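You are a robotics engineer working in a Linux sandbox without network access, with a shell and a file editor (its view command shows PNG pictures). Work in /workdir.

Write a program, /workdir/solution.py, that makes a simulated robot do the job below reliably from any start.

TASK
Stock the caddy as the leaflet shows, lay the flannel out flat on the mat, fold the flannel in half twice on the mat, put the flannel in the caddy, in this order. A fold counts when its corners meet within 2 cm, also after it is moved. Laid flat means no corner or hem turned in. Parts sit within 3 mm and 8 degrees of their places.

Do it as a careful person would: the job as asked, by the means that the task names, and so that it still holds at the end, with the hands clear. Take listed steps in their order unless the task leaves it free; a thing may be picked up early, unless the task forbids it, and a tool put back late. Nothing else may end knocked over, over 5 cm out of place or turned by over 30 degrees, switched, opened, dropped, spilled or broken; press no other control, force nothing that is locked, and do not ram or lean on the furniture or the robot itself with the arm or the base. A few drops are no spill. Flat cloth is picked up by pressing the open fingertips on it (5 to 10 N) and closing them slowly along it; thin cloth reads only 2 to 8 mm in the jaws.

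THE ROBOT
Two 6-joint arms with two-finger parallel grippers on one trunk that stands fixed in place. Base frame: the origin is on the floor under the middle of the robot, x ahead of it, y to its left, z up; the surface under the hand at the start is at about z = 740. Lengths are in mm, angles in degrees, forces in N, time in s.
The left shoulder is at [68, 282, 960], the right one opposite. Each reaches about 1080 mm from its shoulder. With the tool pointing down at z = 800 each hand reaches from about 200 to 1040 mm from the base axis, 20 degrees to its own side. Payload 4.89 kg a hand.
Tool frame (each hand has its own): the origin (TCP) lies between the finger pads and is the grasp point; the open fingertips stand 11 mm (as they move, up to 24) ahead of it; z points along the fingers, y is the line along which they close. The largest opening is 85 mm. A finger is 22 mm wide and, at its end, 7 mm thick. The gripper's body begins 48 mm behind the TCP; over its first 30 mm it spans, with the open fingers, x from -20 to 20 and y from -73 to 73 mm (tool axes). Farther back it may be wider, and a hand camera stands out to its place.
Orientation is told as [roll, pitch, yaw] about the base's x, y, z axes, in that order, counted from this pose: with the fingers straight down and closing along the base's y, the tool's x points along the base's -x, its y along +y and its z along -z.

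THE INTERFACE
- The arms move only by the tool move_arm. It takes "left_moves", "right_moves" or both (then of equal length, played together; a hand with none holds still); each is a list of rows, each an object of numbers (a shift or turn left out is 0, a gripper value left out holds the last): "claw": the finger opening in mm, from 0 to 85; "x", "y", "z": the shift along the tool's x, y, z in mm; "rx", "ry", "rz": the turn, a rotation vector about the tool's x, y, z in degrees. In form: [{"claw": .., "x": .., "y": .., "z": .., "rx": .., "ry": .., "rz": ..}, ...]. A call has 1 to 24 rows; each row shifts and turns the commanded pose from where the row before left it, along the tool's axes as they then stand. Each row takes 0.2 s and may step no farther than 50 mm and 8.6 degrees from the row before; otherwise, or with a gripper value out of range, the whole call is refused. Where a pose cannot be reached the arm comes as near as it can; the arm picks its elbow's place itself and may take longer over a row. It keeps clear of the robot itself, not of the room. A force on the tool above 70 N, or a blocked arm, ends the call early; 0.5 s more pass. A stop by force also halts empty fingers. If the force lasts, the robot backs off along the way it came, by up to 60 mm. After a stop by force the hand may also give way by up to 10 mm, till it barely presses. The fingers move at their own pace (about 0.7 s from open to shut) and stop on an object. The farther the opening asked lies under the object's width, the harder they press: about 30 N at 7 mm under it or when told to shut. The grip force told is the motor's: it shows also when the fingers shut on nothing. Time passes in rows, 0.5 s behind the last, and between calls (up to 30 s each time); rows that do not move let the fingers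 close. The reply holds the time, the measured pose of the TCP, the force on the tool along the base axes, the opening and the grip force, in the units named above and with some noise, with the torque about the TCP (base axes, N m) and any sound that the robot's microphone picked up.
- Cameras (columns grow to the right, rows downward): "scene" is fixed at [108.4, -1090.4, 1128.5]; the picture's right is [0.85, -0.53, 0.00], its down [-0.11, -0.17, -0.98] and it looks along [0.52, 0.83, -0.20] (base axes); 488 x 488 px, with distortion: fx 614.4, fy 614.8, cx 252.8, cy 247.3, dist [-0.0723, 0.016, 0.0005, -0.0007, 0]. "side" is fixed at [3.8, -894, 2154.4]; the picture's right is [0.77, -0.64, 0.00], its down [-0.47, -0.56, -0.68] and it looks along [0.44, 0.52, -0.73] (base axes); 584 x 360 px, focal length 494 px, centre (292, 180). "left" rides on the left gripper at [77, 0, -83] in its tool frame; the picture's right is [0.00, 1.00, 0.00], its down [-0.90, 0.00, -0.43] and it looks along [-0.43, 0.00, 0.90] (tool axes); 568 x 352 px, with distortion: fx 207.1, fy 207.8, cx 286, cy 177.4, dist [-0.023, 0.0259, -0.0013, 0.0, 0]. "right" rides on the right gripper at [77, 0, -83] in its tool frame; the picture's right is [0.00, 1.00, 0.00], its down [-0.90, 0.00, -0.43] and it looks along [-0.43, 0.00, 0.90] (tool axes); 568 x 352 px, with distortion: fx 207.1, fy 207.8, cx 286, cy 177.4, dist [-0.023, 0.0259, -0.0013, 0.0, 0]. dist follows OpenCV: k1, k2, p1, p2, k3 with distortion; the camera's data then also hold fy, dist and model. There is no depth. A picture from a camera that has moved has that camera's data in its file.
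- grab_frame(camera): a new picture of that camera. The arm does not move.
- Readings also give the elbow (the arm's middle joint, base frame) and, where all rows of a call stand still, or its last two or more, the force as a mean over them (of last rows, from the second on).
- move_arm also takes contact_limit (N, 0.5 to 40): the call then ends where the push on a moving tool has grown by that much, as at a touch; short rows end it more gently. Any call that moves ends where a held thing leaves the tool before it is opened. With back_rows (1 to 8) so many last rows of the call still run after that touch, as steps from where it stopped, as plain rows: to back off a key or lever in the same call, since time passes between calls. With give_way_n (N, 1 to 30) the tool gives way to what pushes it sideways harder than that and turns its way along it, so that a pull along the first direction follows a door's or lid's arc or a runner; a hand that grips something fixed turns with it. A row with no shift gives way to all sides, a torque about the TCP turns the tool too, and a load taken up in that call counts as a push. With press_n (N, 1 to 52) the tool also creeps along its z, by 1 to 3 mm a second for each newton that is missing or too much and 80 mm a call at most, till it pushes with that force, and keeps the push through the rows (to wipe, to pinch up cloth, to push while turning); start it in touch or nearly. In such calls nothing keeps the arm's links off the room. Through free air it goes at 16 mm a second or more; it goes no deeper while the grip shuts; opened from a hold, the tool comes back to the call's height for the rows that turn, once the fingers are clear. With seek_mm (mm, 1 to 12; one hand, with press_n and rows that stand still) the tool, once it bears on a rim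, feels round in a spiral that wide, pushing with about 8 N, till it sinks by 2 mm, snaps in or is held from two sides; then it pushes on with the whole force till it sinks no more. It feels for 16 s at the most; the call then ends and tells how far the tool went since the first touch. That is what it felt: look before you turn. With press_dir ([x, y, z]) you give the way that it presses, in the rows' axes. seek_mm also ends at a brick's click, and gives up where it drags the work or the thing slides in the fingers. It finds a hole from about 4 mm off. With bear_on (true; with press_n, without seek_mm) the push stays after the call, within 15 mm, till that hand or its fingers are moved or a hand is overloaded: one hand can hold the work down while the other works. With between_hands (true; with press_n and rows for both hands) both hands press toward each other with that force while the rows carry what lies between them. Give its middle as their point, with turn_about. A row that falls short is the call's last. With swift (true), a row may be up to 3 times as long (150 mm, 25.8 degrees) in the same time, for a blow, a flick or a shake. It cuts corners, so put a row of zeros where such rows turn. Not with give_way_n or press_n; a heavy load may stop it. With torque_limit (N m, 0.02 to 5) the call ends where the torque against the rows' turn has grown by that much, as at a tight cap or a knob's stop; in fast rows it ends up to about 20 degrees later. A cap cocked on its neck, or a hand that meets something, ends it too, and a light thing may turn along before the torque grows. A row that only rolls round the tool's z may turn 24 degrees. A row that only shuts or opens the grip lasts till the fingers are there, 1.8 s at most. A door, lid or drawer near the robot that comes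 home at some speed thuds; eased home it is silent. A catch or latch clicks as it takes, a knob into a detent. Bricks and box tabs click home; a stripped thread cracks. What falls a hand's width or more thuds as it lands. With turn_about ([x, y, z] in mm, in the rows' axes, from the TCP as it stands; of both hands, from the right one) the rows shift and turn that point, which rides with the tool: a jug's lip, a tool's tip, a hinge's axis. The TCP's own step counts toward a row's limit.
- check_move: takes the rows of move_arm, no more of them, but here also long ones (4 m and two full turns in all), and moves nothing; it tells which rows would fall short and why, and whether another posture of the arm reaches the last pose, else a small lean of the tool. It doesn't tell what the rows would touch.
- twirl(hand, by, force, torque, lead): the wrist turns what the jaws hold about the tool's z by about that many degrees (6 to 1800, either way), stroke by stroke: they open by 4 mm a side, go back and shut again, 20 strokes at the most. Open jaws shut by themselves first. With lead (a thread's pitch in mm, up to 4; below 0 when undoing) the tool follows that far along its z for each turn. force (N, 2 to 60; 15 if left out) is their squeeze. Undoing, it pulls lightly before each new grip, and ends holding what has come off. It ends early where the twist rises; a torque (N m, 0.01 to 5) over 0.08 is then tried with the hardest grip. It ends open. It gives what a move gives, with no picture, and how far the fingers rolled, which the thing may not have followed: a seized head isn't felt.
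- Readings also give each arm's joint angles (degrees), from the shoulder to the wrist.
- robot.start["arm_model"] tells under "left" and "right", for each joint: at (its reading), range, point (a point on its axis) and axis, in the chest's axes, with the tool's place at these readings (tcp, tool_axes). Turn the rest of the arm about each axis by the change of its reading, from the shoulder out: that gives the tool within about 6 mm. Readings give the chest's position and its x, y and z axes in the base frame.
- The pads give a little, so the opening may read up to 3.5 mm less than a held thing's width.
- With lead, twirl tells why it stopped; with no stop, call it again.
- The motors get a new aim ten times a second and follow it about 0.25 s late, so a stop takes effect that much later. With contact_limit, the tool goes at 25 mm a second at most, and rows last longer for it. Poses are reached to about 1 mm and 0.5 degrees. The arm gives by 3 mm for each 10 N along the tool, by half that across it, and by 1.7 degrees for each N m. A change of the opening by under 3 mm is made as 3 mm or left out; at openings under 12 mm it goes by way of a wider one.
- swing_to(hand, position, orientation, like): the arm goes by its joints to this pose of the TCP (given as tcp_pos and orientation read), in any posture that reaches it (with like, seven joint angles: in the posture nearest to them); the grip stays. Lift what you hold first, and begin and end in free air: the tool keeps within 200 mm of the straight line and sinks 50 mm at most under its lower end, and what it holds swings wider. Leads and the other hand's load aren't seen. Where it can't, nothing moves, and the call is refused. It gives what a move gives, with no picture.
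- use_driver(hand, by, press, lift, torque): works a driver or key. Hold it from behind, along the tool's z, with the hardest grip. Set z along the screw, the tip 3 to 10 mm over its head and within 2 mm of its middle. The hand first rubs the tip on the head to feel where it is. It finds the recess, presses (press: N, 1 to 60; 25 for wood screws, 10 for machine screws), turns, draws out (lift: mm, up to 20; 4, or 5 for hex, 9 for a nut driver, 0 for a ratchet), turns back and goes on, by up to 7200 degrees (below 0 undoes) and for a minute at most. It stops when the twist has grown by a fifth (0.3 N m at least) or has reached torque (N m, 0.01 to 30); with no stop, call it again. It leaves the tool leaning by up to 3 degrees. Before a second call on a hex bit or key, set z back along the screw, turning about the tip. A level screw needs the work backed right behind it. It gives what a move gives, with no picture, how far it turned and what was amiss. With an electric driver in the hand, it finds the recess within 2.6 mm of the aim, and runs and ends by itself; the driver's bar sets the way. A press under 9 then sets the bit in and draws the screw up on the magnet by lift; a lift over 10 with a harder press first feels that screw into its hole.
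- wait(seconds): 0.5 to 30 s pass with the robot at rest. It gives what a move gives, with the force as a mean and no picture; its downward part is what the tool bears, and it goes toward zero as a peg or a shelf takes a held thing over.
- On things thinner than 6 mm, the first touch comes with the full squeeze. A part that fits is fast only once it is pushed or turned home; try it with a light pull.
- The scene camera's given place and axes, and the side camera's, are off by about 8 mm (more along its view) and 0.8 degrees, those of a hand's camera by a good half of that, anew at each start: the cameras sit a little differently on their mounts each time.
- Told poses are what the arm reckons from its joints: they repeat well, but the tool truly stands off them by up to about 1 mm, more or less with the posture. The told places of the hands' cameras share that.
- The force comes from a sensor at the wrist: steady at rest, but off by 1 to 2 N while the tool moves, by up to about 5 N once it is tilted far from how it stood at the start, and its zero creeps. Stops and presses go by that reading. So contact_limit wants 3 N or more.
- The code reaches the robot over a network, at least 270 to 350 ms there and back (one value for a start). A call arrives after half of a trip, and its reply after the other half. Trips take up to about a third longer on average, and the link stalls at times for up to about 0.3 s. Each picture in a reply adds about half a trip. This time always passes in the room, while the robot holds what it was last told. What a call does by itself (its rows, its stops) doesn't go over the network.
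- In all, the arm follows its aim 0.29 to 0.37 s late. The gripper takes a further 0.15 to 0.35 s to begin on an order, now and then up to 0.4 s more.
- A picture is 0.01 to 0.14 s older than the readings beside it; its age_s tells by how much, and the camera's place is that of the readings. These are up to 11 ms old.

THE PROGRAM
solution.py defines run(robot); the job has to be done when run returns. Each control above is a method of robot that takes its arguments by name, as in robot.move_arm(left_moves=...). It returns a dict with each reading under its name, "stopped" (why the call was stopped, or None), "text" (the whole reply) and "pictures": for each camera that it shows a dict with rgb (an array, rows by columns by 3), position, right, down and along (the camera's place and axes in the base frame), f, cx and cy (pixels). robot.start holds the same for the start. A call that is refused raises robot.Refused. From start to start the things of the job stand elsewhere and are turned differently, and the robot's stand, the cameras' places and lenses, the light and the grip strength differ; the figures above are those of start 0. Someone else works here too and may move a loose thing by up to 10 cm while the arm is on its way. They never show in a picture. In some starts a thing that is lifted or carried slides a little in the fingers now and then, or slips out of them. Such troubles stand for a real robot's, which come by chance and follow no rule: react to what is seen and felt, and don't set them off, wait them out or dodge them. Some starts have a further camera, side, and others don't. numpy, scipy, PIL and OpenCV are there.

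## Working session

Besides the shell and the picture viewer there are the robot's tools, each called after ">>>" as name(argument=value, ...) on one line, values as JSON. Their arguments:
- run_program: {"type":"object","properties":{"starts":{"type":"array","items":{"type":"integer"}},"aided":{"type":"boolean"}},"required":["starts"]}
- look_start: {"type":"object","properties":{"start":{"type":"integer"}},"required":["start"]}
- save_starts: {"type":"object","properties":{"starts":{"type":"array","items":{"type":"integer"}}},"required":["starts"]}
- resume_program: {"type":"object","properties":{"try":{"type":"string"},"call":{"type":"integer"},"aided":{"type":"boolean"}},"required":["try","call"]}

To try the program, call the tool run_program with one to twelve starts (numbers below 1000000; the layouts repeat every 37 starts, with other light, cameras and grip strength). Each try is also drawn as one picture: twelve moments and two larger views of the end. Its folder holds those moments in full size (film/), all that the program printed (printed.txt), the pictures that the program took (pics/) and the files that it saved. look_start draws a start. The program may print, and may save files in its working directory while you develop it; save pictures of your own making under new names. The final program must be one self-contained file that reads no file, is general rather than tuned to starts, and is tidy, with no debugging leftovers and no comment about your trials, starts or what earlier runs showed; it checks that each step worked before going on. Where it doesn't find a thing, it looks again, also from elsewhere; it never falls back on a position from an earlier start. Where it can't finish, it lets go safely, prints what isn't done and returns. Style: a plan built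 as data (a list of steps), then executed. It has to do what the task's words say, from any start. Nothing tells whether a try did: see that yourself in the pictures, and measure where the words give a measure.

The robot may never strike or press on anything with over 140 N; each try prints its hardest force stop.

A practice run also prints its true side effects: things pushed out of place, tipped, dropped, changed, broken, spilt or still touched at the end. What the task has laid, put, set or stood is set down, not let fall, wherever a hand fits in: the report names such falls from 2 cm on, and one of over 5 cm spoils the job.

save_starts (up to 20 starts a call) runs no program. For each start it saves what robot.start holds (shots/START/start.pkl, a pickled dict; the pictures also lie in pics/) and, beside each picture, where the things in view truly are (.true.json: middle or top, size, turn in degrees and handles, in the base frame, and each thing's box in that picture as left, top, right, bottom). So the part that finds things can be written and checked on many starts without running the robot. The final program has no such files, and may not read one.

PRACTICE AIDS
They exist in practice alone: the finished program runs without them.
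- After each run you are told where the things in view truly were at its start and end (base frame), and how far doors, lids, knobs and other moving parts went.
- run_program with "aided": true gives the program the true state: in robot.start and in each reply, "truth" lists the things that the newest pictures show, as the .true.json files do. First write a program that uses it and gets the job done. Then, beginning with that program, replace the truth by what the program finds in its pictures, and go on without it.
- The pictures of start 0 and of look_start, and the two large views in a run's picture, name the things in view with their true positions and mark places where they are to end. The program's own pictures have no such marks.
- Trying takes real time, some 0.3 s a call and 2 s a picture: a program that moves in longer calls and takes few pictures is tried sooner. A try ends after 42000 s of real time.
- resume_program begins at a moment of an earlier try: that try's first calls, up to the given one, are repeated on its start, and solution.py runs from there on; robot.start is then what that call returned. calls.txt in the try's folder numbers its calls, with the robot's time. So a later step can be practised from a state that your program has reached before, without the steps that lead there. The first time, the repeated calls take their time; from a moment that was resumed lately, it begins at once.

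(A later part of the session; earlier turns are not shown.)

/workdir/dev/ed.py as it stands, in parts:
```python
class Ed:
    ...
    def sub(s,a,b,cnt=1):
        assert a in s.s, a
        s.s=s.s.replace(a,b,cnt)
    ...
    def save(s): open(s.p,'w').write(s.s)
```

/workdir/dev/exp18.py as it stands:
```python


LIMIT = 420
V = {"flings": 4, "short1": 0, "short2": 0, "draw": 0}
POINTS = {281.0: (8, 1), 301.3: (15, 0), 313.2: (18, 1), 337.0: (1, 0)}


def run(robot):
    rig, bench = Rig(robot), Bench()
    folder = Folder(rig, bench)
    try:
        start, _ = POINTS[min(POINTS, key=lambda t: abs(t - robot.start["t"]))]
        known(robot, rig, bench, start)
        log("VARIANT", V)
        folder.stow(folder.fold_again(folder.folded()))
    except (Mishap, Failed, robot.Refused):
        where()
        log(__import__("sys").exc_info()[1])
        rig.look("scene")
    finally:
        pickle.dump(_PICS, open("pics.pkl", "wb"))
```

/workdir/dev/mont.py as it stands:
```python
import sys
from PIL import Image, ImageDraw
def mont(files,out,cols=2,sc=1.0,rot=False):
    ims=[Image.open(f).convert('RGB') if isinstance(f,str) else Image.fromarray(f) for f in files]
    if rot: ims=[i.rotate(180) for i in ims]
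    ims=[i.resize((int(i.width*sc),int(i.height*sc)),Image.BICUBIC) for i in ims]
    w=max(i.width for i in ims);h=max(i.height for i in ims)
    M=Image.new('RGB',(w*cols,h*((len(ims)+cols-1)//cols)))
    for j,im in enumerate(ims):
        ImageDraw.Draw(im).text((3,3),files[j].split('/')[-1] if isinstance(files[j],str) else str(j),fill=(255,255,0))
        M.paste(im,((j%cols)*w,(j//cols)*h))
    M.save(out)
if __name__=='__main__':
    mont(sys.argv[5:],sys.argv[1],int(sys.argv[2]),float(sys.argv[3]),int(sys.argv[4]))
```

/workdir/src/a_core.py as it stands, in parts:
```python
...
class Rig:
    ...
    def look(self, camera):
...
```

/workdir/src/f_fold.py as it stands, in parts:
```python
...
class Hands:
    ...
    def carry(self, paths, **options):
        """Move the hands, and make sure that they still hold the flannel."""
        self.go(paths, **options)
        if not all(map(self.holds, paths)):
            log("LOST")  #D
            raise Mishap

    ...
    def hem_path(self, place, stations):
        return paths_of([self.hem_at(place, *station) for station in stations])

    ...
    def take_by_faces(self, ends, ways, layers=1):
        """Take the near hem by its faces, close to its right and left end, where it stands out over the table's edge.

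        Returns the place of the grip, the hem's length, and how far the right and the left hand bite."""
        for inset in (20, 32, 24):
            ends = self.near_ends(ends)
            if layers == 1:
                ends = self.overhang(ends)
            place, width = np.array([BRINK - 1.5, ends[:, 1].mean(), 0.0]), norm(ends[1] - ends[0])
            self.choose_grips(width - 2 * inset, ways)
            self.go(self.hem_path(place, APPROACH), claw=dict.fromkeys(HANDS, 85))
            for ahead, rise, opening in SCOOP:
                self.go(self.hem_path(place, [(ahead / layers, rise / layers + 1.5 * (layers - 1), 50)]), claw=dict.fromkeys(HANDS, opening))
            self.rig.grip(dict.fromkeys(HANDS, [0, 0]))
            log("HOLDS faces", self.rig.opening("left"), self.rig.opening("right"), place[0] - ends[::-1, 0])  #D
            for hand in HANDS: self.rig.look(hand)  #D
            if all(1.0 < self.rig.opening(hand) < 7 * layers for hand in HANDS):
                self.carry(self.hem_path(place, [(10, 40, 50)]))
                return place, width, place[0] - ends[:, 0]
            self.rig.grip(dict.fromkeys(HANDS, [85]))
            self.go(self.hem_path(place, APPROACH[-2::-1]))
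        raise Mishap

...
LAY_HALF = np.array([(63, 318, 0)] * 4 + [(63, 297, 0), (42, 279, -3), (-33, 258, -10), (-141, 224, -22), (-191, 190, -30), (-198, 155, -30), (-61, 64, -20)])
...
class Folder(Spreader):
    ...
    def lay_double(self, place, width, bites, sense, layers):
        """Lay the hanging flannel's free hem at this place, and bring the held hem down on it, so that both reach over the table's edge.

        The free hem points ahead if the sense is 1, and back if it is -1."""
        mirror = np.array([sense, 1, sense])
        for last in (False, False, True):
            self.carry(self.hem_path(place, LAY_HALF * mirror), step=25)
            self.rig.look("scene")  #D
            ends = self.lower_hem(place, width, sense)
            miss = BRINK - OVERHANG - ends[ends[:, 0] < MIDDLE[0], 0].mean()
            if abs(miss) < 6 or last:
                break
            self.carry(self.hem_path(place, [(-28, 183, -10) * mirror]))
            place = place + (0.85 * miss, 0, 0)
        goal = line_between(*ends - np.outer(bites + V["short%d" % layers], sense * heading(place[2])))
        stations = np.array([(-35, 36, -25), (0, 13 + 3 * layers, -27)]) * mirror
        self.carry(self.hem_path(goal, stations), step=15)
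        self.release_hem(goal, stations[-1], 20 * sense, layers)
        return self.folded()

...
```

```bash
cd /workdir && cat src/c_see.py dev/states.py && cat dev/lp.py dev/t62.py
```

```text
# ---------------------------------------------------------------- seeing the flannel

CLOTH, LAYER = 310.0, 3.0


def cloth_mask(view):
    """The pixels that show the flannel: those that are plainly yellow, and the warm ones beside them, where it shines."""
    rgb = cv2.GaussianBlur(view.rgb, (0, 0), 0.7) + 4
    logs = np.log(rgb)
    rgb /= np.exp(np.median((logs - logs[..., 1:2])[np.ptp(logs, axis=-1) < 0.3], axis=0))
    red, green, blue = np.moveaxis(np.log(rgb), -1, 0)
    amount = (rgb[..., 0] + rgb[..., 1]) / 2 - rgb[..., 2]
    yellow = ndimage.binary_opening(((green - blue) - 0.6 * np.abs(red - green) > 0.32) & (amount > 12))
    warm = (green - blue > np.maximum(0.18, red - green + 0.03)) & (red - blue > 0.25) & (amount > 10)
    mask = ndimage.binary_dilation(yellow, iterations=8, mask=warm)
    inner = ndimage.binary_erosion(mask, iterations=2)
    return inner | (mask & (amount > 0.45 * ndimage.maximum_filter(amount, 5)))


def outline_in(view, ground, middle, half):
    """The flannel's outline round the middle, as plane points in the frame of the ground."""
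    points = grid(middle, (half, half), 1.0, LAYER)
    patch = ndimage.binary_opening(view.sample(cloth_mask(view), carried(ground, points)) > 0.5)
    contours = cv2.findContours(patch.astype(np.uint8), cv2.RETR_EXTERNAL, cv2.CHAIN_APPROX_NONE)[0]
    best = max(contours, key=cv2.contourArea, default=None)
    if best is None or cv2.contourArea(best) < 600:
        raise Mishap
    return points[best[:, 0, 1], best[:, 0, 0], :2]


def extreme(points, angle, band=1.5):
    reach = points @ heading(angle)
    return points[reach > reach.max() - band].mean(axis=0)


def coverage(outline):
    """The share of the open flannel's area that this outline holds."""
    return cv2.contourArea(outline.astype(np.float32)) / CLOTH ** 2


class Tip(NamedTuple):
    """A point of the flannel's outline, and the direction from there into the cloth."""
    point: np.ndarray
    inward: float

    def inside(self, depth):
        return self.point + depth * heading(self.inward)

    def offsets(self, outline, reach):
        """How far inward and how far aside the outline's points within reach lie."""
        near = outline[norm(outline - self.point) < reach] - self.point
        if len(near) < 20:
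            raise Mishap
        return near @ heading(self.inward), near @ heading(self.inward + 90)

    def refound(self, outline):
        """The same tip on this outline."""
        depth, aside = self.offsets(outline, 45.0)
        rank = depth + 0.25 * np.abs(aside)
        best = rank < rank.min() + 1.5
        return self._replace(point=self.inside(depth[best].mean()) + aside[best].mean() * heading(self.inward + 90))

    def squared(self, outline):
        """The point in which the two edges beside this square corner meet, also if the corner is turned in."""
        point, sides = self.refound(outline).point, (self.inward - 45, self.inward + 45)
        for along, inward in (sides, sides[::-1]):
            point = point + np.median(Tip(point + 35 * heading(along), inward).offsets(outline, 25.0)[0]) * heading(inward)
        return point


def tip_at(outline, point):
    """The tip at this point of the outline; it points along the middle between its two sides."""
    near = outline[norm(outline - point) < 45] - point
    return Tip(point, bearing((near / np.maximum(norm(near), 10)[:, None]).sum(axis=0)))


def corner_toward(outline, angle):
    """The square corner of the outline that points along this bearing."""
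    return Tip(extreme(outline, angle), angle + 180).squared(outline)


def ends_of(outline):
    """The right and the left end of the outline's near side."""
    return np.array([corner_toward(outline, angle) for angle in (225, 135)])


def corners_of(outline):
    """The corners of an outline that lies about square: near right, far right, far left, near left."""
    return np.array([extreme(outline, angle) for angle in (225, 315, 45, 135)])


def square_of(outline):
    """The same corners, as the points in which the lines along the four sides meet."""
    corners, lines = corners_of(outline), []
    for start, end in zip(corners, np.roll(corners, -1, axis=0)):
        share, aside = (outline - start) @ unit(end - start) / max(norm(end - start), 1.0), (outline - start) @ across(unit(end - start))
        side = outline[(np.abs(share - 0.5) < 0.35) & (np.abs(aside) < 40)]
        if len(side) < 20:
            raise Mishap
        dx, dy, x, y = cv2.fitLine(side.astype(np.float32), cv2.DIST_HUBER, 0, 0.01, 0.01).ravel()
        lines.append([dy, -dx, dy * x - dx * y])
    return np.array([np.linalg.lstsq(pair[:, :2], pair[:, 2], rcond=None)[0] for pair in np.stack([np.roll(lines, 1, axis=0), lines], 1).astype(float)])


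def sides_of(corners):
    return norm(np.roll(corners, -1, axis=0) - corners)


def misfit(outline, corners):
    """How far the sides between the corners are from the outline, for 30 points on each side."""
    sides = np.linspace(corners, np.roll(corners, -1, axis=0), 30, axis=1)
    return spatial.cKDTree(outline).query(sides)[0]


STATES = {0: {'mounts': {'left': [1.818, 0.418, -4.957, -0.08, 0.113, 0.121], 'right': [-3.21, -2.054, -1.73, 0.295, -0.123, -0.064]}, 'mat': [783.08, 303.65, 0.03], 'caddy': [763.4, -39.55, 0.02], 'eyes': {'left': [[0.000965, -0.902532, -0.430622, 76.833657], [0.999999, 0.000707, 0.00076, -0.049004], [-0.000382, -0.430623, 0.902532, -83.068415], [0.0, 0.0, 0.0, 1.0]], 'right': [[0.000718, -0.90267, -0.430333, 76.659238], [1.0, 0.000614, 0.000382, -0.111017], [-8e-05, -0.430333, 0.90267, -82.891156], [0.0, 0.0, 0.0, 1.0]]}}, 1: {'mounts': {'left': [7.493, 2.501, -0.83, 0.457, -0.321, 0.447], 'right': [-0.395, 0.352, 0.45, -0.032, -0.471, 0.527]}, 'mat': [831.42, 303.69, -0.12], 'caddy': [812.05, -39.95, -0.11], 'eyes': {'left': [[0.000284, -0.903153, -0.429319, 76.693912], [1.0, 6.3e-05, 0.000529, -0.356844], [-0.00045, -0.429319, 0.903153, -83.236099], [0.0, 0.0, 0.0, 1.0]], 'right': [[0.000558, -0.903044, -0.429547, 76.751699], [1.0, 0.00036, 0.000542, -0.316931], [-0.000335, -0.429548, 0.903044, -82.978584], [0.0, 0.0, 0.0, 1.0]]}}, 3: {'mounts': {'left': [4.334, 1.306, -2.667, -0.609, -0.037, 0.664], 'right': [0.99, 1.545, 0.652, -0.256, -0.345, 0.32]}, 'mat': [783.14, 205.42, -0.22], 'caddy': [762.4, -140.17, -0.17], 'eyes': {'left': [[-0.000186, -0.902411, -0.430877, 77.19375], [1.0, 0.000205, -0.000861, 0.061273], [0.000865, -0.430877, 0.90241, -83.137517], [0.0, 0.0, 0.0, 1.0]], 'right': [[-6e-06, -0.902656, -0.430364, 77.128928],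 [1.0, 8.3e-05, -0.000189, -0.026575], [0.000207, -0.430364, 0.902656, -82.85517], [0.0, 0.0, 0.0, 1.0]]}}, 5: {'mounts': {'left': [3.613, 0.995, 5.365, -0.326, -0.396, -0.076], 'right': [-1.334, 0.929, -3.463, -0.091, 0.162, 0.095]}, 'mat': [782.05, 304.73, -0.04], 'caddy': [762.03, -39.71, -0.21], 'eyes': {'left': [[-0.000155, -0.903052, -0.429531, 77.191237], [1.0, -0.000296, 0.00026, -0.183875], [-0.000362, -0.429531, 0.903052, -83.15338], [0.0, 0.0, 0.0, 1.0]], 'right': [[-0.000121, -0.903039, -0.429559, 77.184423], [1.0, -0.000265, 0.000276, -0.364973], [-0.000363, -0.429559, 0.903039, -83.03942], [0.0, 0.0, 0.0, 1.0]]}}, 6: {'mounts': {'left': [0.077, -4.441, 2.304, -0.047, -0.698, -0.179], 'right': [5.094, -0.524, -3.876, -0.187, 0.413, 0.034]}, 'mat': [782.35, 353.46, -0.05], 'caddy': [762.94, 9.62, 0.04], 'eyes': {'left': [[0.00041, -0.902964, -0.429716, 76.746983], [1.0, 0.000187, 0.000561, -0.179525], [-0.000426, -0.429716, 0.902964, -83.055176], [0.0, 0.0, 0.0, 1.0]], 'right': [[0.000451, -0.902699, -0.430271, 76.717647], [1.0, 0.000457, 8.8e-05, -0.356427], [0.000117, -0.430271, 0.9027, -82.835835], [0.0, 0.0, 0.0, 1.0]]}}, 8: {'mounts': {'left': [-6.139, -0.704, 8.817, 0.159, 0.053, 0.471], 'right': [-3.304, -1.841, -2.397, -0.11, 0.201, 0.362]}, 'mat': [832.27, 404.19, 0.08], 'caddy': [813.32, 60.31, 0.0], 'eyes': {'left': [[0.00026, -0.90243, -0.430836, 76.860972], [1.0, 0.000487, -0.000415, 0.200888], [0.000585, -0.430836, 0.90243, -82.980453], [0.0, 0.0, 0.0, 1.0]], 'right': [[0.000215, -0.902565, -0.430554, 76.539195], [1.0, 0.000591, -0.000739, 0.303631], [0.000922, -0.430553, 0.902565, -82.730788], [0.0, 0.0, 0.0, 1.0]]}}, 9: {'mounts': {'left': [0.086, -2.588, 1.172, 0.077, -0.194, 0.03], 'right': [-3.102, -1.099, 5.856, 0.144, -0.331, 0.064]}, 'mat':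 [783.76, 205.52, -0.16], 'caddy': [762.2, -139.44, -0.22], 'eyes': {'left': [[0.00051, -0.902801, -0.430059, 77.085054], [1.0, 0.000428, 0.000287, 0.218313], [-7.5e-05, -0.430059, 0.902801, -83.251651], [0.0, 0.0, 0.0, 1.0]], 'right': [[0.000822, -0.902972, -0.429699, 76.888063], [1.0, 0.000968, -0.00012, 0.251185], [0.000524, -0.429698, 0.902972, -82.802732], [0.0, 0.0, 0.0, 1.0]]}}, 13: {'mounts': {'left': [-0.382, 0.076, 10.165, 0.012, 0.051, 0.266], 'right': [-1.654, -2.019, -3.68, -0.074, -0.076, -0.332]}, 'mat': [832.08, 254.95, -0.11], 'caddy': [812.15, -89.14, -0.04], 'eyes': {'left': [[0.000148, -0.902867, -0.429919, 76.889599], [1.0, 0.00011, 0.000112, 0.300519], [-5.4e-05, -0.429919, 0.902867, -83.170566], [0.0, 0.0, 0.0, 1.0]], 'right': [[0.000256, -0.902941, -0.429765, 77.003847], [1.0, 0.000231, 0.000109, 0.379937], [1e-06, -0.429765, 0.902941, -83.100315], [0.0, 0.0, 0.0, 1.0]]}}, 14: {'mounts': {'left': [-1.848, 4.284, 6.673, 0.471, -0.603, 0.212], 'right': [-3.625, 4.389, 4.25, -0.091, 0.083, -0.425]}, 'mat': [783.79, 402.64, -0.01], 'caddy': [763.89, 59.69, -0.01], 'eyes': {'left': [[3.5e-05, -0.902272, -0.431168, 76.910704], [1.0, -0.00025, 0.000604, -0.023706], [-0.000653, -0.431168, 0.902272, -83.046609], [0.0, 0.0, 0.0, 1.0]], 'right': [[0.000645, -0.902375, -0.430952, 76.779967], [0.999999, 0.000179, 0.001122, -0.311023], [-0.000936, -0.430952, 0.902374, -82.795995], [0.0, 0.0, 0.0, 1.0]]}}, 15: {'mounts': {'left': [2.37, 3.187, -3.359, 0.654, 0.157, -0.232], 'right': [-2.794, -0.536, -1.01, -0.327, 0.485, 0.25]}, 'mat': [832.75, 403.88, -0.13], 'caddy': [812.81, 60.53, -0.17], 'eyes': {'left': [[0.000322, -0.902385, -0.430931, 77.204452], [1.0, 0.000164, 0.000404, 0.243063], [-0.000294, -0.430931, 0.902385, -83.163106], [0.0, 0.0, 0.0, 1.0]], 'right':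 [[-0.000424, -0.902472, -0.430748, 77.256138], [1.0, -0.000557, 0.000182, 0.360515], [-0.000404, -0.430748, 0.902472, -82.931798], [0.0, 0.0, 0.0, 1.0]]}}, 18: {'mounts': {'left': [5.532, 2.344, 6.421, -0.161, -0.091, 0.174], 'right': [1.408, 1.687, 11.32, -0.223, -0.124, 0.067]}, 'mat': [783.34, 254.6, 0.05], 'caddy': [762.97, -90.4, -0.03], 'eyes': {'left': [[-0.000435, -0.902515, -0.430659, 77.11784], [1.0, -0.000533, 0.000107, -0.163431], [-0.000326, -0.430658, 0.902515, -83.376422], [0.0, 0.0, 0.0, 1.0]], 'right': [[-0.000338, -0.902631, -0.430415, 77.158967], [1.0, -0.000561, 0.000392, -0.292068], [-0.000595, -0.430414, 0.902631, -83.047084], [0.0, 0.0, 0.0, 1.0]]}}, 24: {'mounts': {'left': [3.417, 3.367, 6.613, 0.091, -0.29, 0.417], 'right': [0.116, 3.171, 9.382, 0.45, 0.291, 0.093]}, 'mat': [832.51, 353.33, -0.03], 'caddy': [813.84, 9.77, 0.04], 'eyes': {'left': [[0.001382, -0.902949, -0.429745, 76.549186], [0.999999, 0.001142, 0.000816, -0.116145], [-0.000246, -0.429746, 0.90295, -83.20525], [0.0, 0.0, 0.0, 1.0]], 'right': [[0.001763, -0.902956, -0.42973, 76.466198], [0.999998, 0.001614, 0.000712, -0.165058], [5.1e-05, -0.42973, 0.902957, -82.713274], [0.0, 0.0, 0.0, 1.0]]}}}
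STARTS = {0: [695, 324, 986, 628, -202, 984], 1: [564, 289, 1055, 413, -585, 1089], 3: [599, 292, 1086, 713, -360, 1031], 5: [671, 332, 1032, 628, -161, 1057], 6: [647, 395, 1076, 429, -557, 1110], 8: [580, 433, 1075, 617, -78, 994], 9: [644, 279, 1086, 397, -627, 998], 13: [693, 281, 997, 653, -267, 1049], 14: [644, 461, 997, 592, -119, 1001], 15: [632, 360, 1076, 555, -79, 1019], 18: [709, 273, 1020, 679, -190, 1010], 24: [559, 300, 1059, 662, -195, 1059]}


def where():
    import traceback
    log("MISHAP", " < ".join(f"{f.name}:{f.lineno}" for f in traceback.extract_tb(__import__("sys").exc_info()[2])))


def known(robot, rig, bench, start=None):
    if start is None:
        here = np.r_[robot.start["left_tcp_pos"], robot.start["right_tcp_pos"]]
        start = min(STARTS, key=lambda s: norm(here - STARTS[s]))
    state = STATES[start]
    rig.mounts = {k: np.array(v) for k, v in state["mounts"].items()}
    rig.eyes = {k: np.array(v) for k, v in state["eyes"].items()}
    bench.mat, bench.caddy = np.array(state["mat"]), np.array(state["caddy"])
    log("calibration 1", [0] * 12 + state["mat"])
    return start
# compact log with corners in mat coordinates: lp.py RUN [from-pic]
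import sys,numpy as np
L=open(f'/workdir/runs/{sys.argv[1]}/log.txt').read().split('\n'); cal=[l for l in L if l.startswith('calibration')][-1]; mat=np.array(eval(cal[cal.index('['):]))[12:14]-[188,198]
on=len(sys.argv)<3; last=None
for l in L:
    if l.startswith('   pic'):
        on=on or int(l.split()[1])>=int(sys.argv[2])
        if len(sys.argv)>3 and int(l.split()[1])>int(sys.argv[3]): break
        if on and '[[' in l:
            c=np.array(eval(l[l.index('[['):l.index(']]')+2]),float)-[*mat,742]
            if last is None or np.abs(c-last).max()>1.5: print(' p%s%s'%(l.split()[1],l.split()[2][0]),' '.join('%4d,%4d,%3d|'%tuple(x) for x in c),l[l.index(']]')+2:])
            last=c
    elif on and l and not l.startswith(('   t ','OVERVIEW','calib')): print(l.replace('np.float64','')[:130])
# corner table over the fold stages
import re,sys,glob,numpy as np
for f in sorted(glob.glob(f'/workdir/runs/{sys.argv[1]}_*/log.txt'),key=lambda f:int(f.split('start')[1][:-8])):
    L=open(f).read().split('\n'); cal=[l for l in L if l.startswith('calibration')][-1]; mat=np.array(eval(cal[cal.index('['):]))[12:14]-[188,198]
    def corners(l): return np.array(eval(l[l.index('[['):l.index(']]')+2]),float)-[*mat,742]
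    def show(tag): 
        d=c[order]; print(f"  {tag:8s} p{pic:3s}",' '.join('%4d,%4d,%3d|'%tuple(x) for x in d),' n',(d[0]-d[2])[:2].astype(int),'f',(d[1]-d[3])[:2].astype(int),'max %d'%np.linalg.norm(d[:,None]-d,axis=-1).max() if tag[:3] in('F2','STO','hol') else '',extra)
    out=False; n=0; extra=''
    for i,l in enumerate(L):
        if l.startswith('VARIANT'): var=l[8:].replace("'","")
        if l.startswith('   pic') and '[[' in l:
            c=corners(l); pic=l.split()[1]
            if L[i-1].startswith('STOWED'): show('STOWED')
        if l.startswith('FLAT?'): flat=c; n=0; order=None
        if l.startswith('LOWER'):
            if order is None:
                # near left (top), near right(top), far left, far right -> after fold 1: near pair = left corners or right
                idx=[((flat-flat.mean(0))[:,:2]@v).argmax() for v in ([-1,-1],[-1,1],[1,-1],[1,1])]; order=idx
                if not out: print(f[14:-8],var); out=True
            extra=l[6:60]; show('lower'); extra=''
        if l.startswith('HOLDS faces'): bite=l[12:]
        if l.startswith('FOLDED') and order is not None: n+=1; extra=l[7:l.index(']')+1]+' grip '+bite; show('F%d'%n); extra=''
        if l.startswith('HOLDS stow'): print('  ',l)
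```

```bash
cd /workdir && dev/build.sh src/a_core.py src/b_fit.py src/d_bench.py src/c_see.py src/e_stock.py src/f_fold.py dev/states.py dev/exp18.py
```

```text
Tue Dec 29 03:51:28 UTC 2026
```

>>> resume_program(try="043_start8", call=123, aided=true)

```text
start 8: the program ran to its end; ended at 377 s after 51 calls; force stops 0; side effects: none; picture: runs/046_start8/film.png
truly, at the start (base frame, mm): red compound stick middle [827.0, -92.0, 771.0], turned -80.0 degrees; green compound stick middle [737.0, -181.0, 771.0], turned -111.0 degrees; white compound stick middle [885.0, -123.0, 771.0], turned 94.0 degrees; felt drum middle [794.0, -160.0, 754.0], turned 139.0 degrees; felt drum middle [881.0, -254.0, 754.0], turned 50.0 degrees; polish pot middle [786.0, -233.0, 764.0], turned -90.0 degrees; flannel middle [879.0, 391.0, 764.0], its own corners [[884.0, 495.0, 754.0], [864.0, 398.0, 743.0], [881.0, 261.0, 743.0], [936.0, 411.0, 743.0]], 18% lying open; mat top [833.0, 405.0, 742.0], turned -90.0 degrees; caddy top [781.0, 60.0, 746.0], turned -90.0 degrees; polishing caddy middle [813.0, 60.0, 764.0], turned -90.0 degrees
truly, at the end (base frame, mm): red compound stick middle [827.0, -92.0, 771.0], turned -80.0 degrees; green compound stick middle [737.0, -181.0, 771.0], turned -111.0 degrees; white compound stick middle [885.0, -123.0, 771.0], turned 94.0 degrees; felt drum middle [794.0, -160.0, 754.0], turned 139.0 degrees; felt drum middle [881.0, -254.0, 754.0], turned 50.0 degrees; polish pot middle [786.0, -233.0, 764.0], turned -90.0 degrees; flannel middle [779.0, 65.0, 754.0], its own corners [[716.0, -18.0, 750.0], [697.0, 7.0, 755.0], [750.0, 83.0, 747.0], [714.0, -8.0, 755.0]], 25% lying open; mat top [833.0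, 405.0, 742.0], turned -90.0 degrees; caddy top [781.0, 60.0, 746.0], turned -90.0 degrees; polishing caddy middle [813.0, 60.0, 764.0], turned -90.0 degrees; caddy leaflet middle [1186.0, 94.0, 873.0], turned -87.0 degrees
```

```bash
cd /workdir && python dev/lp.py 046_start8
```

```text
VARIANT {'flings': 4, 'short1': 0, 'short2': 0, 'draw': 0}
 p0l  -51,  50, -6|  264,  38,  1|  263,  43,  6|  -49,  53, -4|  755.0 0.5
FOLDED [313.  162.7 319.4 158.4] [[-47.0, 46.0], [266.0, 36.0], [273.0, 199.0], [-47.0, 204.0]]
ENDS [-56.7  50.2] [-55.7 202.2]
HOLDS faces 3.2 10.8 [28.7 29.7]
 p2l  -48,  53, 12|  264,  38,  2|  261,  40,  7|  -49,  57, 13|  757.0 0.5
 p4s   -4,  51, 83|  -50,  51,-21|  -41,  33,-15|   -6,  56, 90|  832.0 0.26
LOWER [-44.7  38.2] [-55.7 196.2] [(7.8), (3.2)]
 p7l  -28,  42, 35|  -50,  50,-21|  -41,  33,-15|  -32,  46, 43|  785.0 0.25
 p9l  -41,  40,  4|  -51,  51,-20|  -42,  33,-15|  -43,  44,  6|  764.0 0.26
FOLDED [149.4 163.7 152.4 156.2] [[-40.0, 38.0], [109.0, 48.0], [97.0, 211.0], [-54.0, 193.0]]
ENDS [-65.4  39.3] [-70.4 196.3]
HOLDS faces 5.5 2.8 [43.4 38.4]
 p11l  -35,  41, 10|  -50,  58, -1|  -39,  40,-14|  -42,  55, 17|  766.0 0.24
 p13s   99,  39,203|   73, 182,126|   77, 179,101|   98,  53,211|  963.0 0.11
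 p14l   80,-224, 26|   52,-196, 13|  105,-123,  5|   77,-210, 34|  784.0 0.23
STOWED
 p16l   71,-224,  8|   52,-199, 13|  105,-123,  5|   69,-214, 13|  774.0 0.25
```

View /workdir/runs/046_start8/film.png

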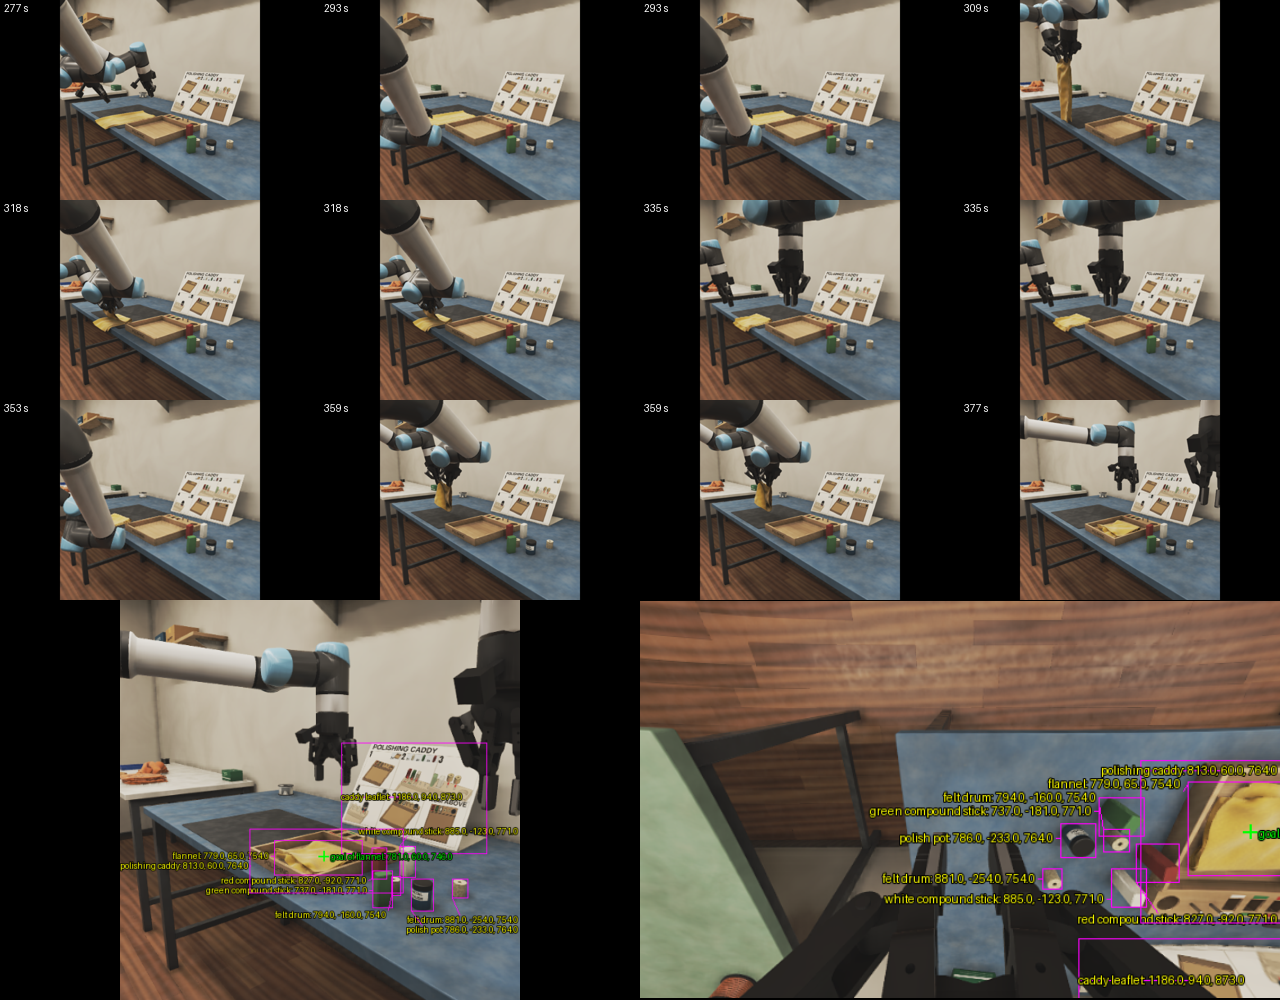

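```bash
cd /workdir/dev && python pq.py 3 0.75 f 046_start8:1,2,3,5,6,7,8,9,10,11,12,16 && cat pq.py
```

```text
# usage: pq.py out-cols scale crop run:idx,idx run:idx ...   (crop: c = centre crop, f = full)
import sys,pickle
sys.path.insert(0,'/workdir/dev')
from mont import mont
import numpy as np
from PIL import Image, ImageDraw
cols,sc,crop=int(sys.argv[1]),float(sys.argv[2]),sys.argv[3]
ims=[]
for a in sys.argv[4:]:
    run,idx=a.split(':')
    P=pickle.load(open(f'/workdir/runs/{run}/pics.pkl','rb'))
    I=[]
    for t in idx.split(','):
        if '-' in t[1:]: x,y=t.split('-'); I+=list(range(int(x),int(y)+1))
        else: I.append(int(t))
    for i in I:
        if i>=len(P): continue
        im=Image.fromarray(P[i]['rgb'])
        if P[i]['cam'] in('left','right'):
            im=im.rotate(180)
            if crop=='c': im=im.crop((142,50,422,270))
        elif crop=='c': im=im.crop((130,120,410,340))
        else: im=im.crop((0,60,488,412))
        ImageDraw.Draw(im).text((3,im.size[1]-12),f"{run[8:]} {i} {P[i]['cam']}",fill=(255,60,60))
        ims.append(np.array(im))
mont(ims,'/workdir/v/a.png',cols,sc)
```

View /workdir/v/a.png

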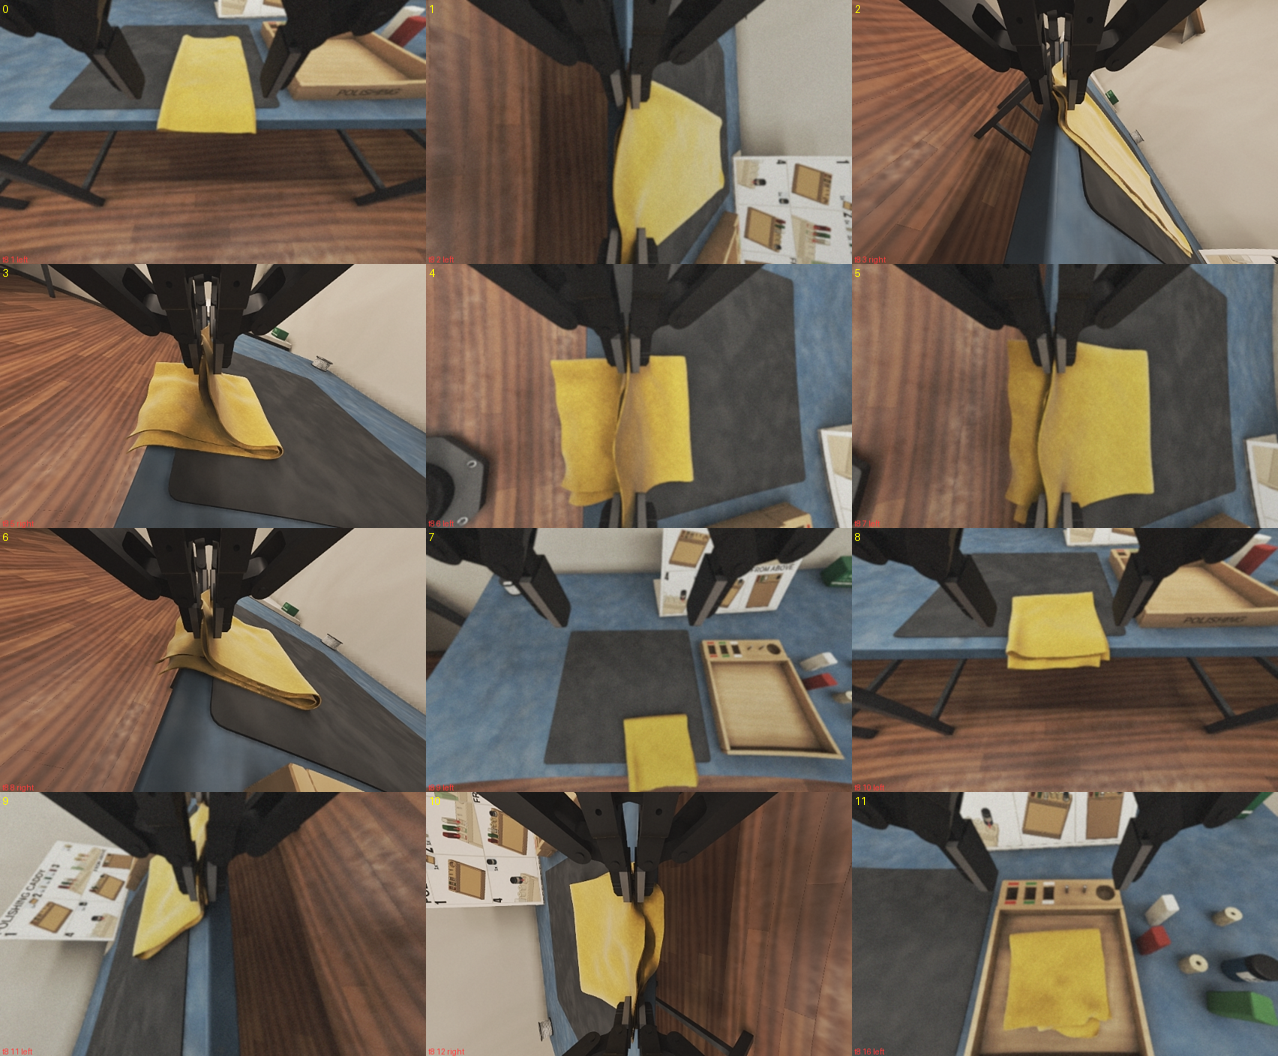

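```bash
cd /workdir && cat dev/ed.py && python - <<'E'
import sys; sys.path.insert(0,'dev')
from ed import Ed
e=Ed('src/f_fold.py')
e.sub("[(ahead / layers, rise / layers + 1.5 * (layers - 1), 50)]","[(ahead, rise + (layers - 1) * (3 if opening else 1.5), 50)]")
e.sub("""            self.carry(self.hem_path(place, LAY_HALF * mirror), step=25)
""","""            for station in LAY_HALF[3:] * mirror if V.get("watch") else []: self.carry(self.hem_path(place, [station]), step=25); self.rig.look("scene")  #D
            if not V.get("watch"):  #D
              self.carry(self.hem_path(place, LAY_HALF * mirror), step=25)
""")
e.save()
e=Ed('dev/exp18.py')
e.sub('"draw": 0}','"draw": 12, "watch": 1}')
e.save()
E
dev/build.sh src/a_core.py src/b_fit.py src/d_bench.py src/c_see.py src/e_stock.py src/f_fold.py dev/states.py dev/exp18.py; python dev/t62.py 043 | grep -v lower | cut -c1-150 | head -50
```

```text
class Ed:
    def __init__(s,p): s.p='/workdir/'+p; s.s=open(s.p).read()
    def sub(s,a,b,cnt=1):
        assert a in s.s, a
        s.s=s.s.replace(a,b,cnt)
    def between(s,start,end,new):
        i=s.s.index(start); j=s.s.index(end,i)
        s.s=s.s[:i]+new+s.s[j:]
    def save(s): open(s.p,'w').write(s.s)
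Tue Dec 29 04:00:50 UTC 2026
043_start0 {flings: 3, short1: 0, way1: 22, short2: 5, way2: 22, sided: 1, tilt: -8, bite: 30, toe: 30}
  F1       p32   -48,  56, -1|  262,  49, 10|  -49,  59, -5|  264,  44,  2|  n [ 1 -3] f [-2  5]  [308.8 158.6 318.4 157.9] grip 1.4 2.2 [16.5 19.5]
  F2       p40   159,  41,  8|  152,  48,  6|  151,  43, 10|  152,  43,  1|  n [ 8 -2] f [0 5] max 10 [167.3 158.5 155.3 161.2] grip 2.5 2.5 [21.7 24.
   HOLDS stow 4.0 6.5
  STOWED   p47   220,-205, 11|  219,-217, 11|  189,-207, 13|  212,-222,  5|  n [31  2] f [7 5] max 31 
043_start1 {flings: 3, short1: -5, way1: 22, short2: 5, way2: 15, sided: 1, tilt: -8, bite: 30, toe: 0}
  F1       p30   -47,  58, -9|  263,  41,  5|  -45,  53, -9|  268,  42,  5|  n [-2  5] f [-5 -1]  [309.  159.4 317.3 156.4] grip 1.9 1.6 [18.5 19.5]
  F2       p38   160,  35,  9|  148,  37,  3|  148,  33, 12|  153,  37,  2|  n [12  2] f [-5  0] max 13 [168.7 164.4 159.7 163. ] grip 2.5 2.5 [22.2 2
   HOLDS stow 5.3 50.5
  STOWED   p44   182,-203, 15|  205,-199,  5|  189,-214, 17|  178,-207,  5|  n [-7 11] f [27  8] max 28 
043_start3 {flings: 3, short1: 0, way1: 15, short2: 0, way2: 22, sided: 0, tilt: -8, bite: 30, toe: 25}
  F1       p37   -43,  54,  1|  267,  51, 15|  -43,  54, -6|  269,  53,  5|  n [0 0] f [-2 -2]  [319.  160.3 318.8 155.6] grip 2.0 1.6 [20.5 15.5]
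  F2       p45   168,  41, 12|  155,  48,  4|  159,  37, 16|  158,  50,  2|  n [9 4] f [-3 -2] max 19 [172.  171.6 164.5 164.1] grip 2.4 2.8 [21.9 20.
   HOLDS stow 4.0 4.4
  STOWED   p52   217,-229, 23|  219,-222, 18|  190,-241, 19|  195,-209,  5|  n [27 12] f [ 24 -13] max 35 
043_start6 {flings: 3, short1: 3, way1: 22, short2: 5, way2: 22, sided: 1, tilt: 0, bite: 30, toe: 0}
  F1       p50   -34,  74, 10|  258,  59, 19|  -40,  59, -3|  269,  77,  1|  n [ 6 15] f [-11 -18]  [316.8 157.9 311.2 159.2] grip 2.8 2.1 [19.  19.5]
  F2       p58   163,  77,  1|  141,  48,  7|  155,  68, 19|  151,  69,  1|  n [8 9] f [-10 -21] max 36 [171.8 175.4 162.6 163. ] grip 2.3 2.8 [27.8 2
   HOLDS stow 5.3 49.7
  STOWED   p64   207,-184,  5|  180,-207,  5|  196,-214,  9|  191,-164,  5|  n [11 30] f [-11 -43] max 50 
043_start8 {flings: 3, short1: 0, way1: 22, short2: 5, way2: 15, sided: 1, tilt: 0, bite: 30, toe: 30}
  F1       p26   -49,  53, -4|  263,  43,  6|  -51,  50, -6|  264,  38,  1|  n [2 3] f [-1  5]  [312.4 162.  318.2 158.8] grip 1.6 1.6 [19.5 17.5]
  F2       p34   152,  29,  5|  147,  37,  3|  144,  23,  7|  147,  32,  1|  n [8 6] f [0 5] max 14 [165.6 172.6 159.7 163. ] grip 2.3 2.3 [26.2 28.2]
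   HOLDS stow 4.8 4.8
  STOWED   p41   202,-225, 10|  217,-224, 11|  184,-240, 10|  211,-224,  5|  n [18 15] f [6 0] max 36 
043_start9 {flings: 3, short1: -5, way1: 22, short2: 0, way2: 15, sided: 1, tilt: -8, bite: 25, toe: 25}
  F1       p30   -48,  57,  3|  262,  46, 10|  -48,  60, -1|  263,  55,  1|  n [ 0 -3] f [-1 -9]  [314.2 159.9 312.4 156.2] grip 1.9 1.9 [19.5 17.5]
  F2       p38   164,  36,  1|  144,  44,  1|  158,  36,  4|  148,  51,  1|  n [6 0] f [-4 -7] max 21 [162.1 167.  167.6 162.9] grip 2.4 2.9 [22.8 22.
   HOLDS stow 6.0 4.0
043_start13 {flings: 3, short1: 0, way1: 15, short2: 10, way2: 22, sided: 0, tilt: -8, bite: 30, toe: 0}
  F1       p42   -46,  60,  0|  266,  54, 18|  -46,  65, -4|  263,  58,  1|  n [ 0 -5] f [ 3 -4]  [316.2 160.2 315.9 156.7] grip 2.1 2.1 [20.5 17.5]
  F2       p50   153,  50, 11|  152,  54, 10|  145,  52, 16|  153,  58,  1|  n [ 8 -2] f [-1 -4] max 18 [157.5 161.8 156.8 159.9] grip 3.9 2.8 [19. 21
   HOLDS stow 4.4 50.4
  STOWED   p56   222,-216, 21|  220,-214, 18|  205,-220, 28|  196,-187,  9|  n [17  4] f [ 24 -27] max 40 
043_start15 {flings: 3, short1: 0, way1: 22, short2: 0, way2: 22, sided: 1, tilt: -8, bite: 25, toe: 0}
  F1       p27   -45,  57,  1|  268,  51, 22|  -43,  55,  1|  262,  56, 17|  n [-2  2] f [ 6 -5]  [313.7 159.8 323.  158.4] grip 2.0 1.6 [22.5 14.5]
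  F2       p35   174,  43,  6|  160,  46,  5|  164,  40,  8|  158,  44,  4|  n [10  3] f [2 2] max 16 [168.4 164.2 160.5 160.8] grip 2.4 2.8 [20.7 21.
   HOLDS stow 4.4 49.6
  STOWED   p41   220,-208,  5|  216,-188,  5|  197,-220,  5|  181,-176, 15|  n [23 12] f [ 35 -12] max 51 
043_start18 {flings: 3, short1: -5, way1: 22, short2: 5, way2: 22, sided: 1, tilt: -8, bite: 34, toe: 25}
  F1       p28   -42,  52,  1|  272,  50,  4|  -42,  53, -8|  271,  56,  6|  n [ 0 -1] f [ 1 -6]  [317.4 159.  314.9 158.9] grip 2.0 1.5 [20.5 18.5]
  F2       p39   153,  38,  1|  144,  46,  3|  145,  37,  7|  148,  52,  4|  n [8 1] f [-4 -6] max 15 [158.2 169.4 166.9 165.4] grip 2.4 2.4 [27. 26.]
   HOLDS stow 4.1 0.0
```

>>> resume_program(try="043_start15", call=128, aided=true)

```text
start 15: the program ran to its end; ended at 452 s after 105 calls; force stops 0; side effects: none; picture: runs/047_start15/film.png
truly, at the start (base frame, mm): red compound stick middle [814.0, -165.0, 771.0], turned 153.0 degrees; green compound stick middle [1021.0, -131.0, 771.0], turned -4.0 degrees; white compound stick middle [1009.0, -59.0, 771.0], turned 36.0 degrees; felt drum middle [827.0, -92.0, 754.0], turned -61.0 degrees; felt drum middle [858.0, -247.0, 754.0], turned 47.0 degrees; polish pot middle [734.0, -122.0, 764.0], turned 22.0 degrees; flannel middle [831.0, 416.0, 765.0], its own corners [[840.0, 521.0, 755.0], [807.0, 426.0, 743.0], [813.0, 313.0, 743.0], [891.0, 420.0, 746.0]], 17% lying open; mat top [833.0, 405.0, 742.0], turned -90.0 degrees; caddy top [781.0, 60.0, 746.0], turned -90.0 degrees; polishing caddy middle [813.0, 60.0, 764.0], turned -90.0 degrees
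truly, at the end (base frame, mm): red compound stick middle [814.0, -165.0, 771.0], turned 153.0 degrees; green compound stick middle [1021.0, -131.0, 771.0], turned -4.0 degrees; white compound stick middle [1009.0, -59.0, 771.0], turned 36.0 degrees; felt drum middle [827.0, -92.0, 754.0], turned -61.0 degrees; felt drum middle [858.0, -247.0, 754.0], turned 47.0 degrees; polish pot middle [734.0, -122.0, 764.0], turned 22.0 degrees; flannel middle [767.0, 63.0, 753.0], its own corners [[736.0, -9.0, 747.0], [729.0, 4.0, 749.0], [700.0, -18.0, 766.0], [701.0, -17.0, 768.0]], 25% lying open; mat top [833.0, 405.0, 742.0], turned -90.0 degrees; caddy top [781.0, 60.0, 746.0], turned -90.0 degrees; polishing caddy middle [813.0, 60.0, 764.0], turned -90.0 degrees; caddy leaflet middle [1170.0, 32.0, 873.0], turned -86.0 degrees
```

```bash
cd /workdir && python dev/lp.py 047_start15
```

```text
VARIANT {'flings': 4, 'short1': 0, 'short2': 0, 'draw': 12, 'watch': 1}
 p0l  268,  51, 22|  262,  56, 17|  -43,  55,  1|  -45,  57,  1|  764.0 0.51
FOLDED [316.2 160.1 319.8 158. ] [[-44.0, 53.0], [272.0, 45.0], [277.0, 205.0], [-43.0, 211.0]]
ENDS [-48.6  54. ] [-49.6 206. ]
HOLDS faces 2.4 2.4 [22.6 21.6]
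 p2l  265,  52, 22|  260,  57, 17|  -38,  53, 14|  -42,  57, 18|  764.0 0.5
 p4s  -63,  47, 23|  -78,  63, 25|  -96,  54,333|  -95,  58,337|  1079.0 0.07
 p5s  -90,  48,  0|  -96,  64,  3|  -96,  55,311|  -95,  58,315|  1057.0 0.05
 p6s  -71,  45,-17|  -78,  61,-15|  -76,  55,294|  -75,  58,298|  1040.0 0.05
 p7s  -27,  46,-37|  -32,  62,-35|   -3,  55,272|   -3,  58,276|  1018.0 0.09
 p8s  -36,  45,-21|  -40,  61,-23|  101,  55,236|  100,  58,241|  983.0 0.26
 p9s  -17,  44, -1|  -23,  60, -1|  149,  54,201|  147,  58,205|  948.0 0.31
 p10s  -17,  44, -1|  -23,  60, -1|  156,  54,166|  154,  58,170|  913.0 0.32
 p11s  -17,  44, -1|  -23,  60, -1|   20,  54, 77|   19,  57, 82|  824.0 0.27
LOWER [-29.6  47. ] [-28.6 205. ] [(11.4), (1.4)]
 p15s  -90,  44, 24|  -94,  62, 27| -112,  55,336| -111,  59,340|  1082.0 0.06
 p16s -109,  46,  2| -111,  64,  5| -112,  55,314| -111,  58,318|  1060.0 0.05
 p17s  -97,  46,-16|  -99,  63,-13|  -92,  55,296|  -92,  59,300|  1042.0 0.05
 p18s  -28,  46,-37|  -32,  64,-35|  -19,  55,274|  -19,  58,279|  1021.0 0.06
 p19s  -30,  47,-33|  -35,  65,-35|   84,  54,239|   84,  58,243|  985.0 0.23
 p20s  -26,  48, -1|  -31,  67, -2|  133,  54,203|  131,  58,208|  951.0 0.29
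 p21s  -26,  48, -1|  -31,  67, -2|  140,  54,168|  138,  57,173|  916.0 0.3
 p22s  -26,  48, -1|  -31,  67, -2|    4,  54, 79|    3,  58, 84|  826.0 0.25
LOWER [-37.2  48. ] [-33.2 208. ] [(9.0), (2.0)]
 p26s -126,  43, 23| -127,  61, 26| -123,  54,335| -122,  58,339|  1081.0 0.05
 p27s -121,  42,  2| -122,  60,  5| -123,  54,314| -122,  58,318|  1060.0 0.04
 p28s -109,  45,-16| -110,  63,-14| -103,  55,296| -102,  58,300|  1042.0 0.05
 p29s  -28,  42,-37|  -31,  61,-35|  -30,  54,274|  -30,  58,279|  1021.0 0.05
 p30s  -27,  44,-39|  -32,  63,-39|   74,  54,238|   73,  57,243|  985.0 0.22
 p31s  -34,  44,-25|  -39,  64,-27|  122,  53,204|  120,  57,208|  951.0 0.31
 p32s  -35,  44,-25|  -40,  64,-26|  129,  54,168|  127,  57,173|  916.0 0.32
 p33s  -35,  44,-25|  -40,  64,-27|   -5,  54, 80|   -6,  58, 85|  827.0 0.26
LOWER [-46.7  45. ] [-55.7 204. ] [(3.6), (5.0)]
 p37l  -34,  44,-25|  -39,  64,-27|  -32,  48, 33|  -33,  52, 38|  780.0 0.25
 p39l  -34,  44,-25|  -38,  64,-28|  -46,  47, -2|  -48,  49, -2|  762.0 0.25
FOLDED [149.9 163.8 144.7 156.1] [[-46.0, 47.0], [104.0, 52.0], [95.0, 216.0], [-49.0, 204.0]]
ENDS [-66.5  48.5] [-69.5 202.5]
HOLDS faces 4.4 4.0 [42.5 39.5]
 p41l  -37,  51, -7|  -26,  67, -1|  -49,  46, 23|  -51,  49, 26|  776.0 0.24
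 p43s   93,  51,178|  104,  65,187|   95,  46,221|   96,  48,225|  973.0 0.07
 p44l   87,-212,  5|   87,-205, 10|   72,-224, 42|   71,-221, 46|  795.0 0.21
STOWED
 p46l   91,-214,  5|   84,-201,  7|   55,-223, 24|   56,-222, 26|  776.0 0.25
```

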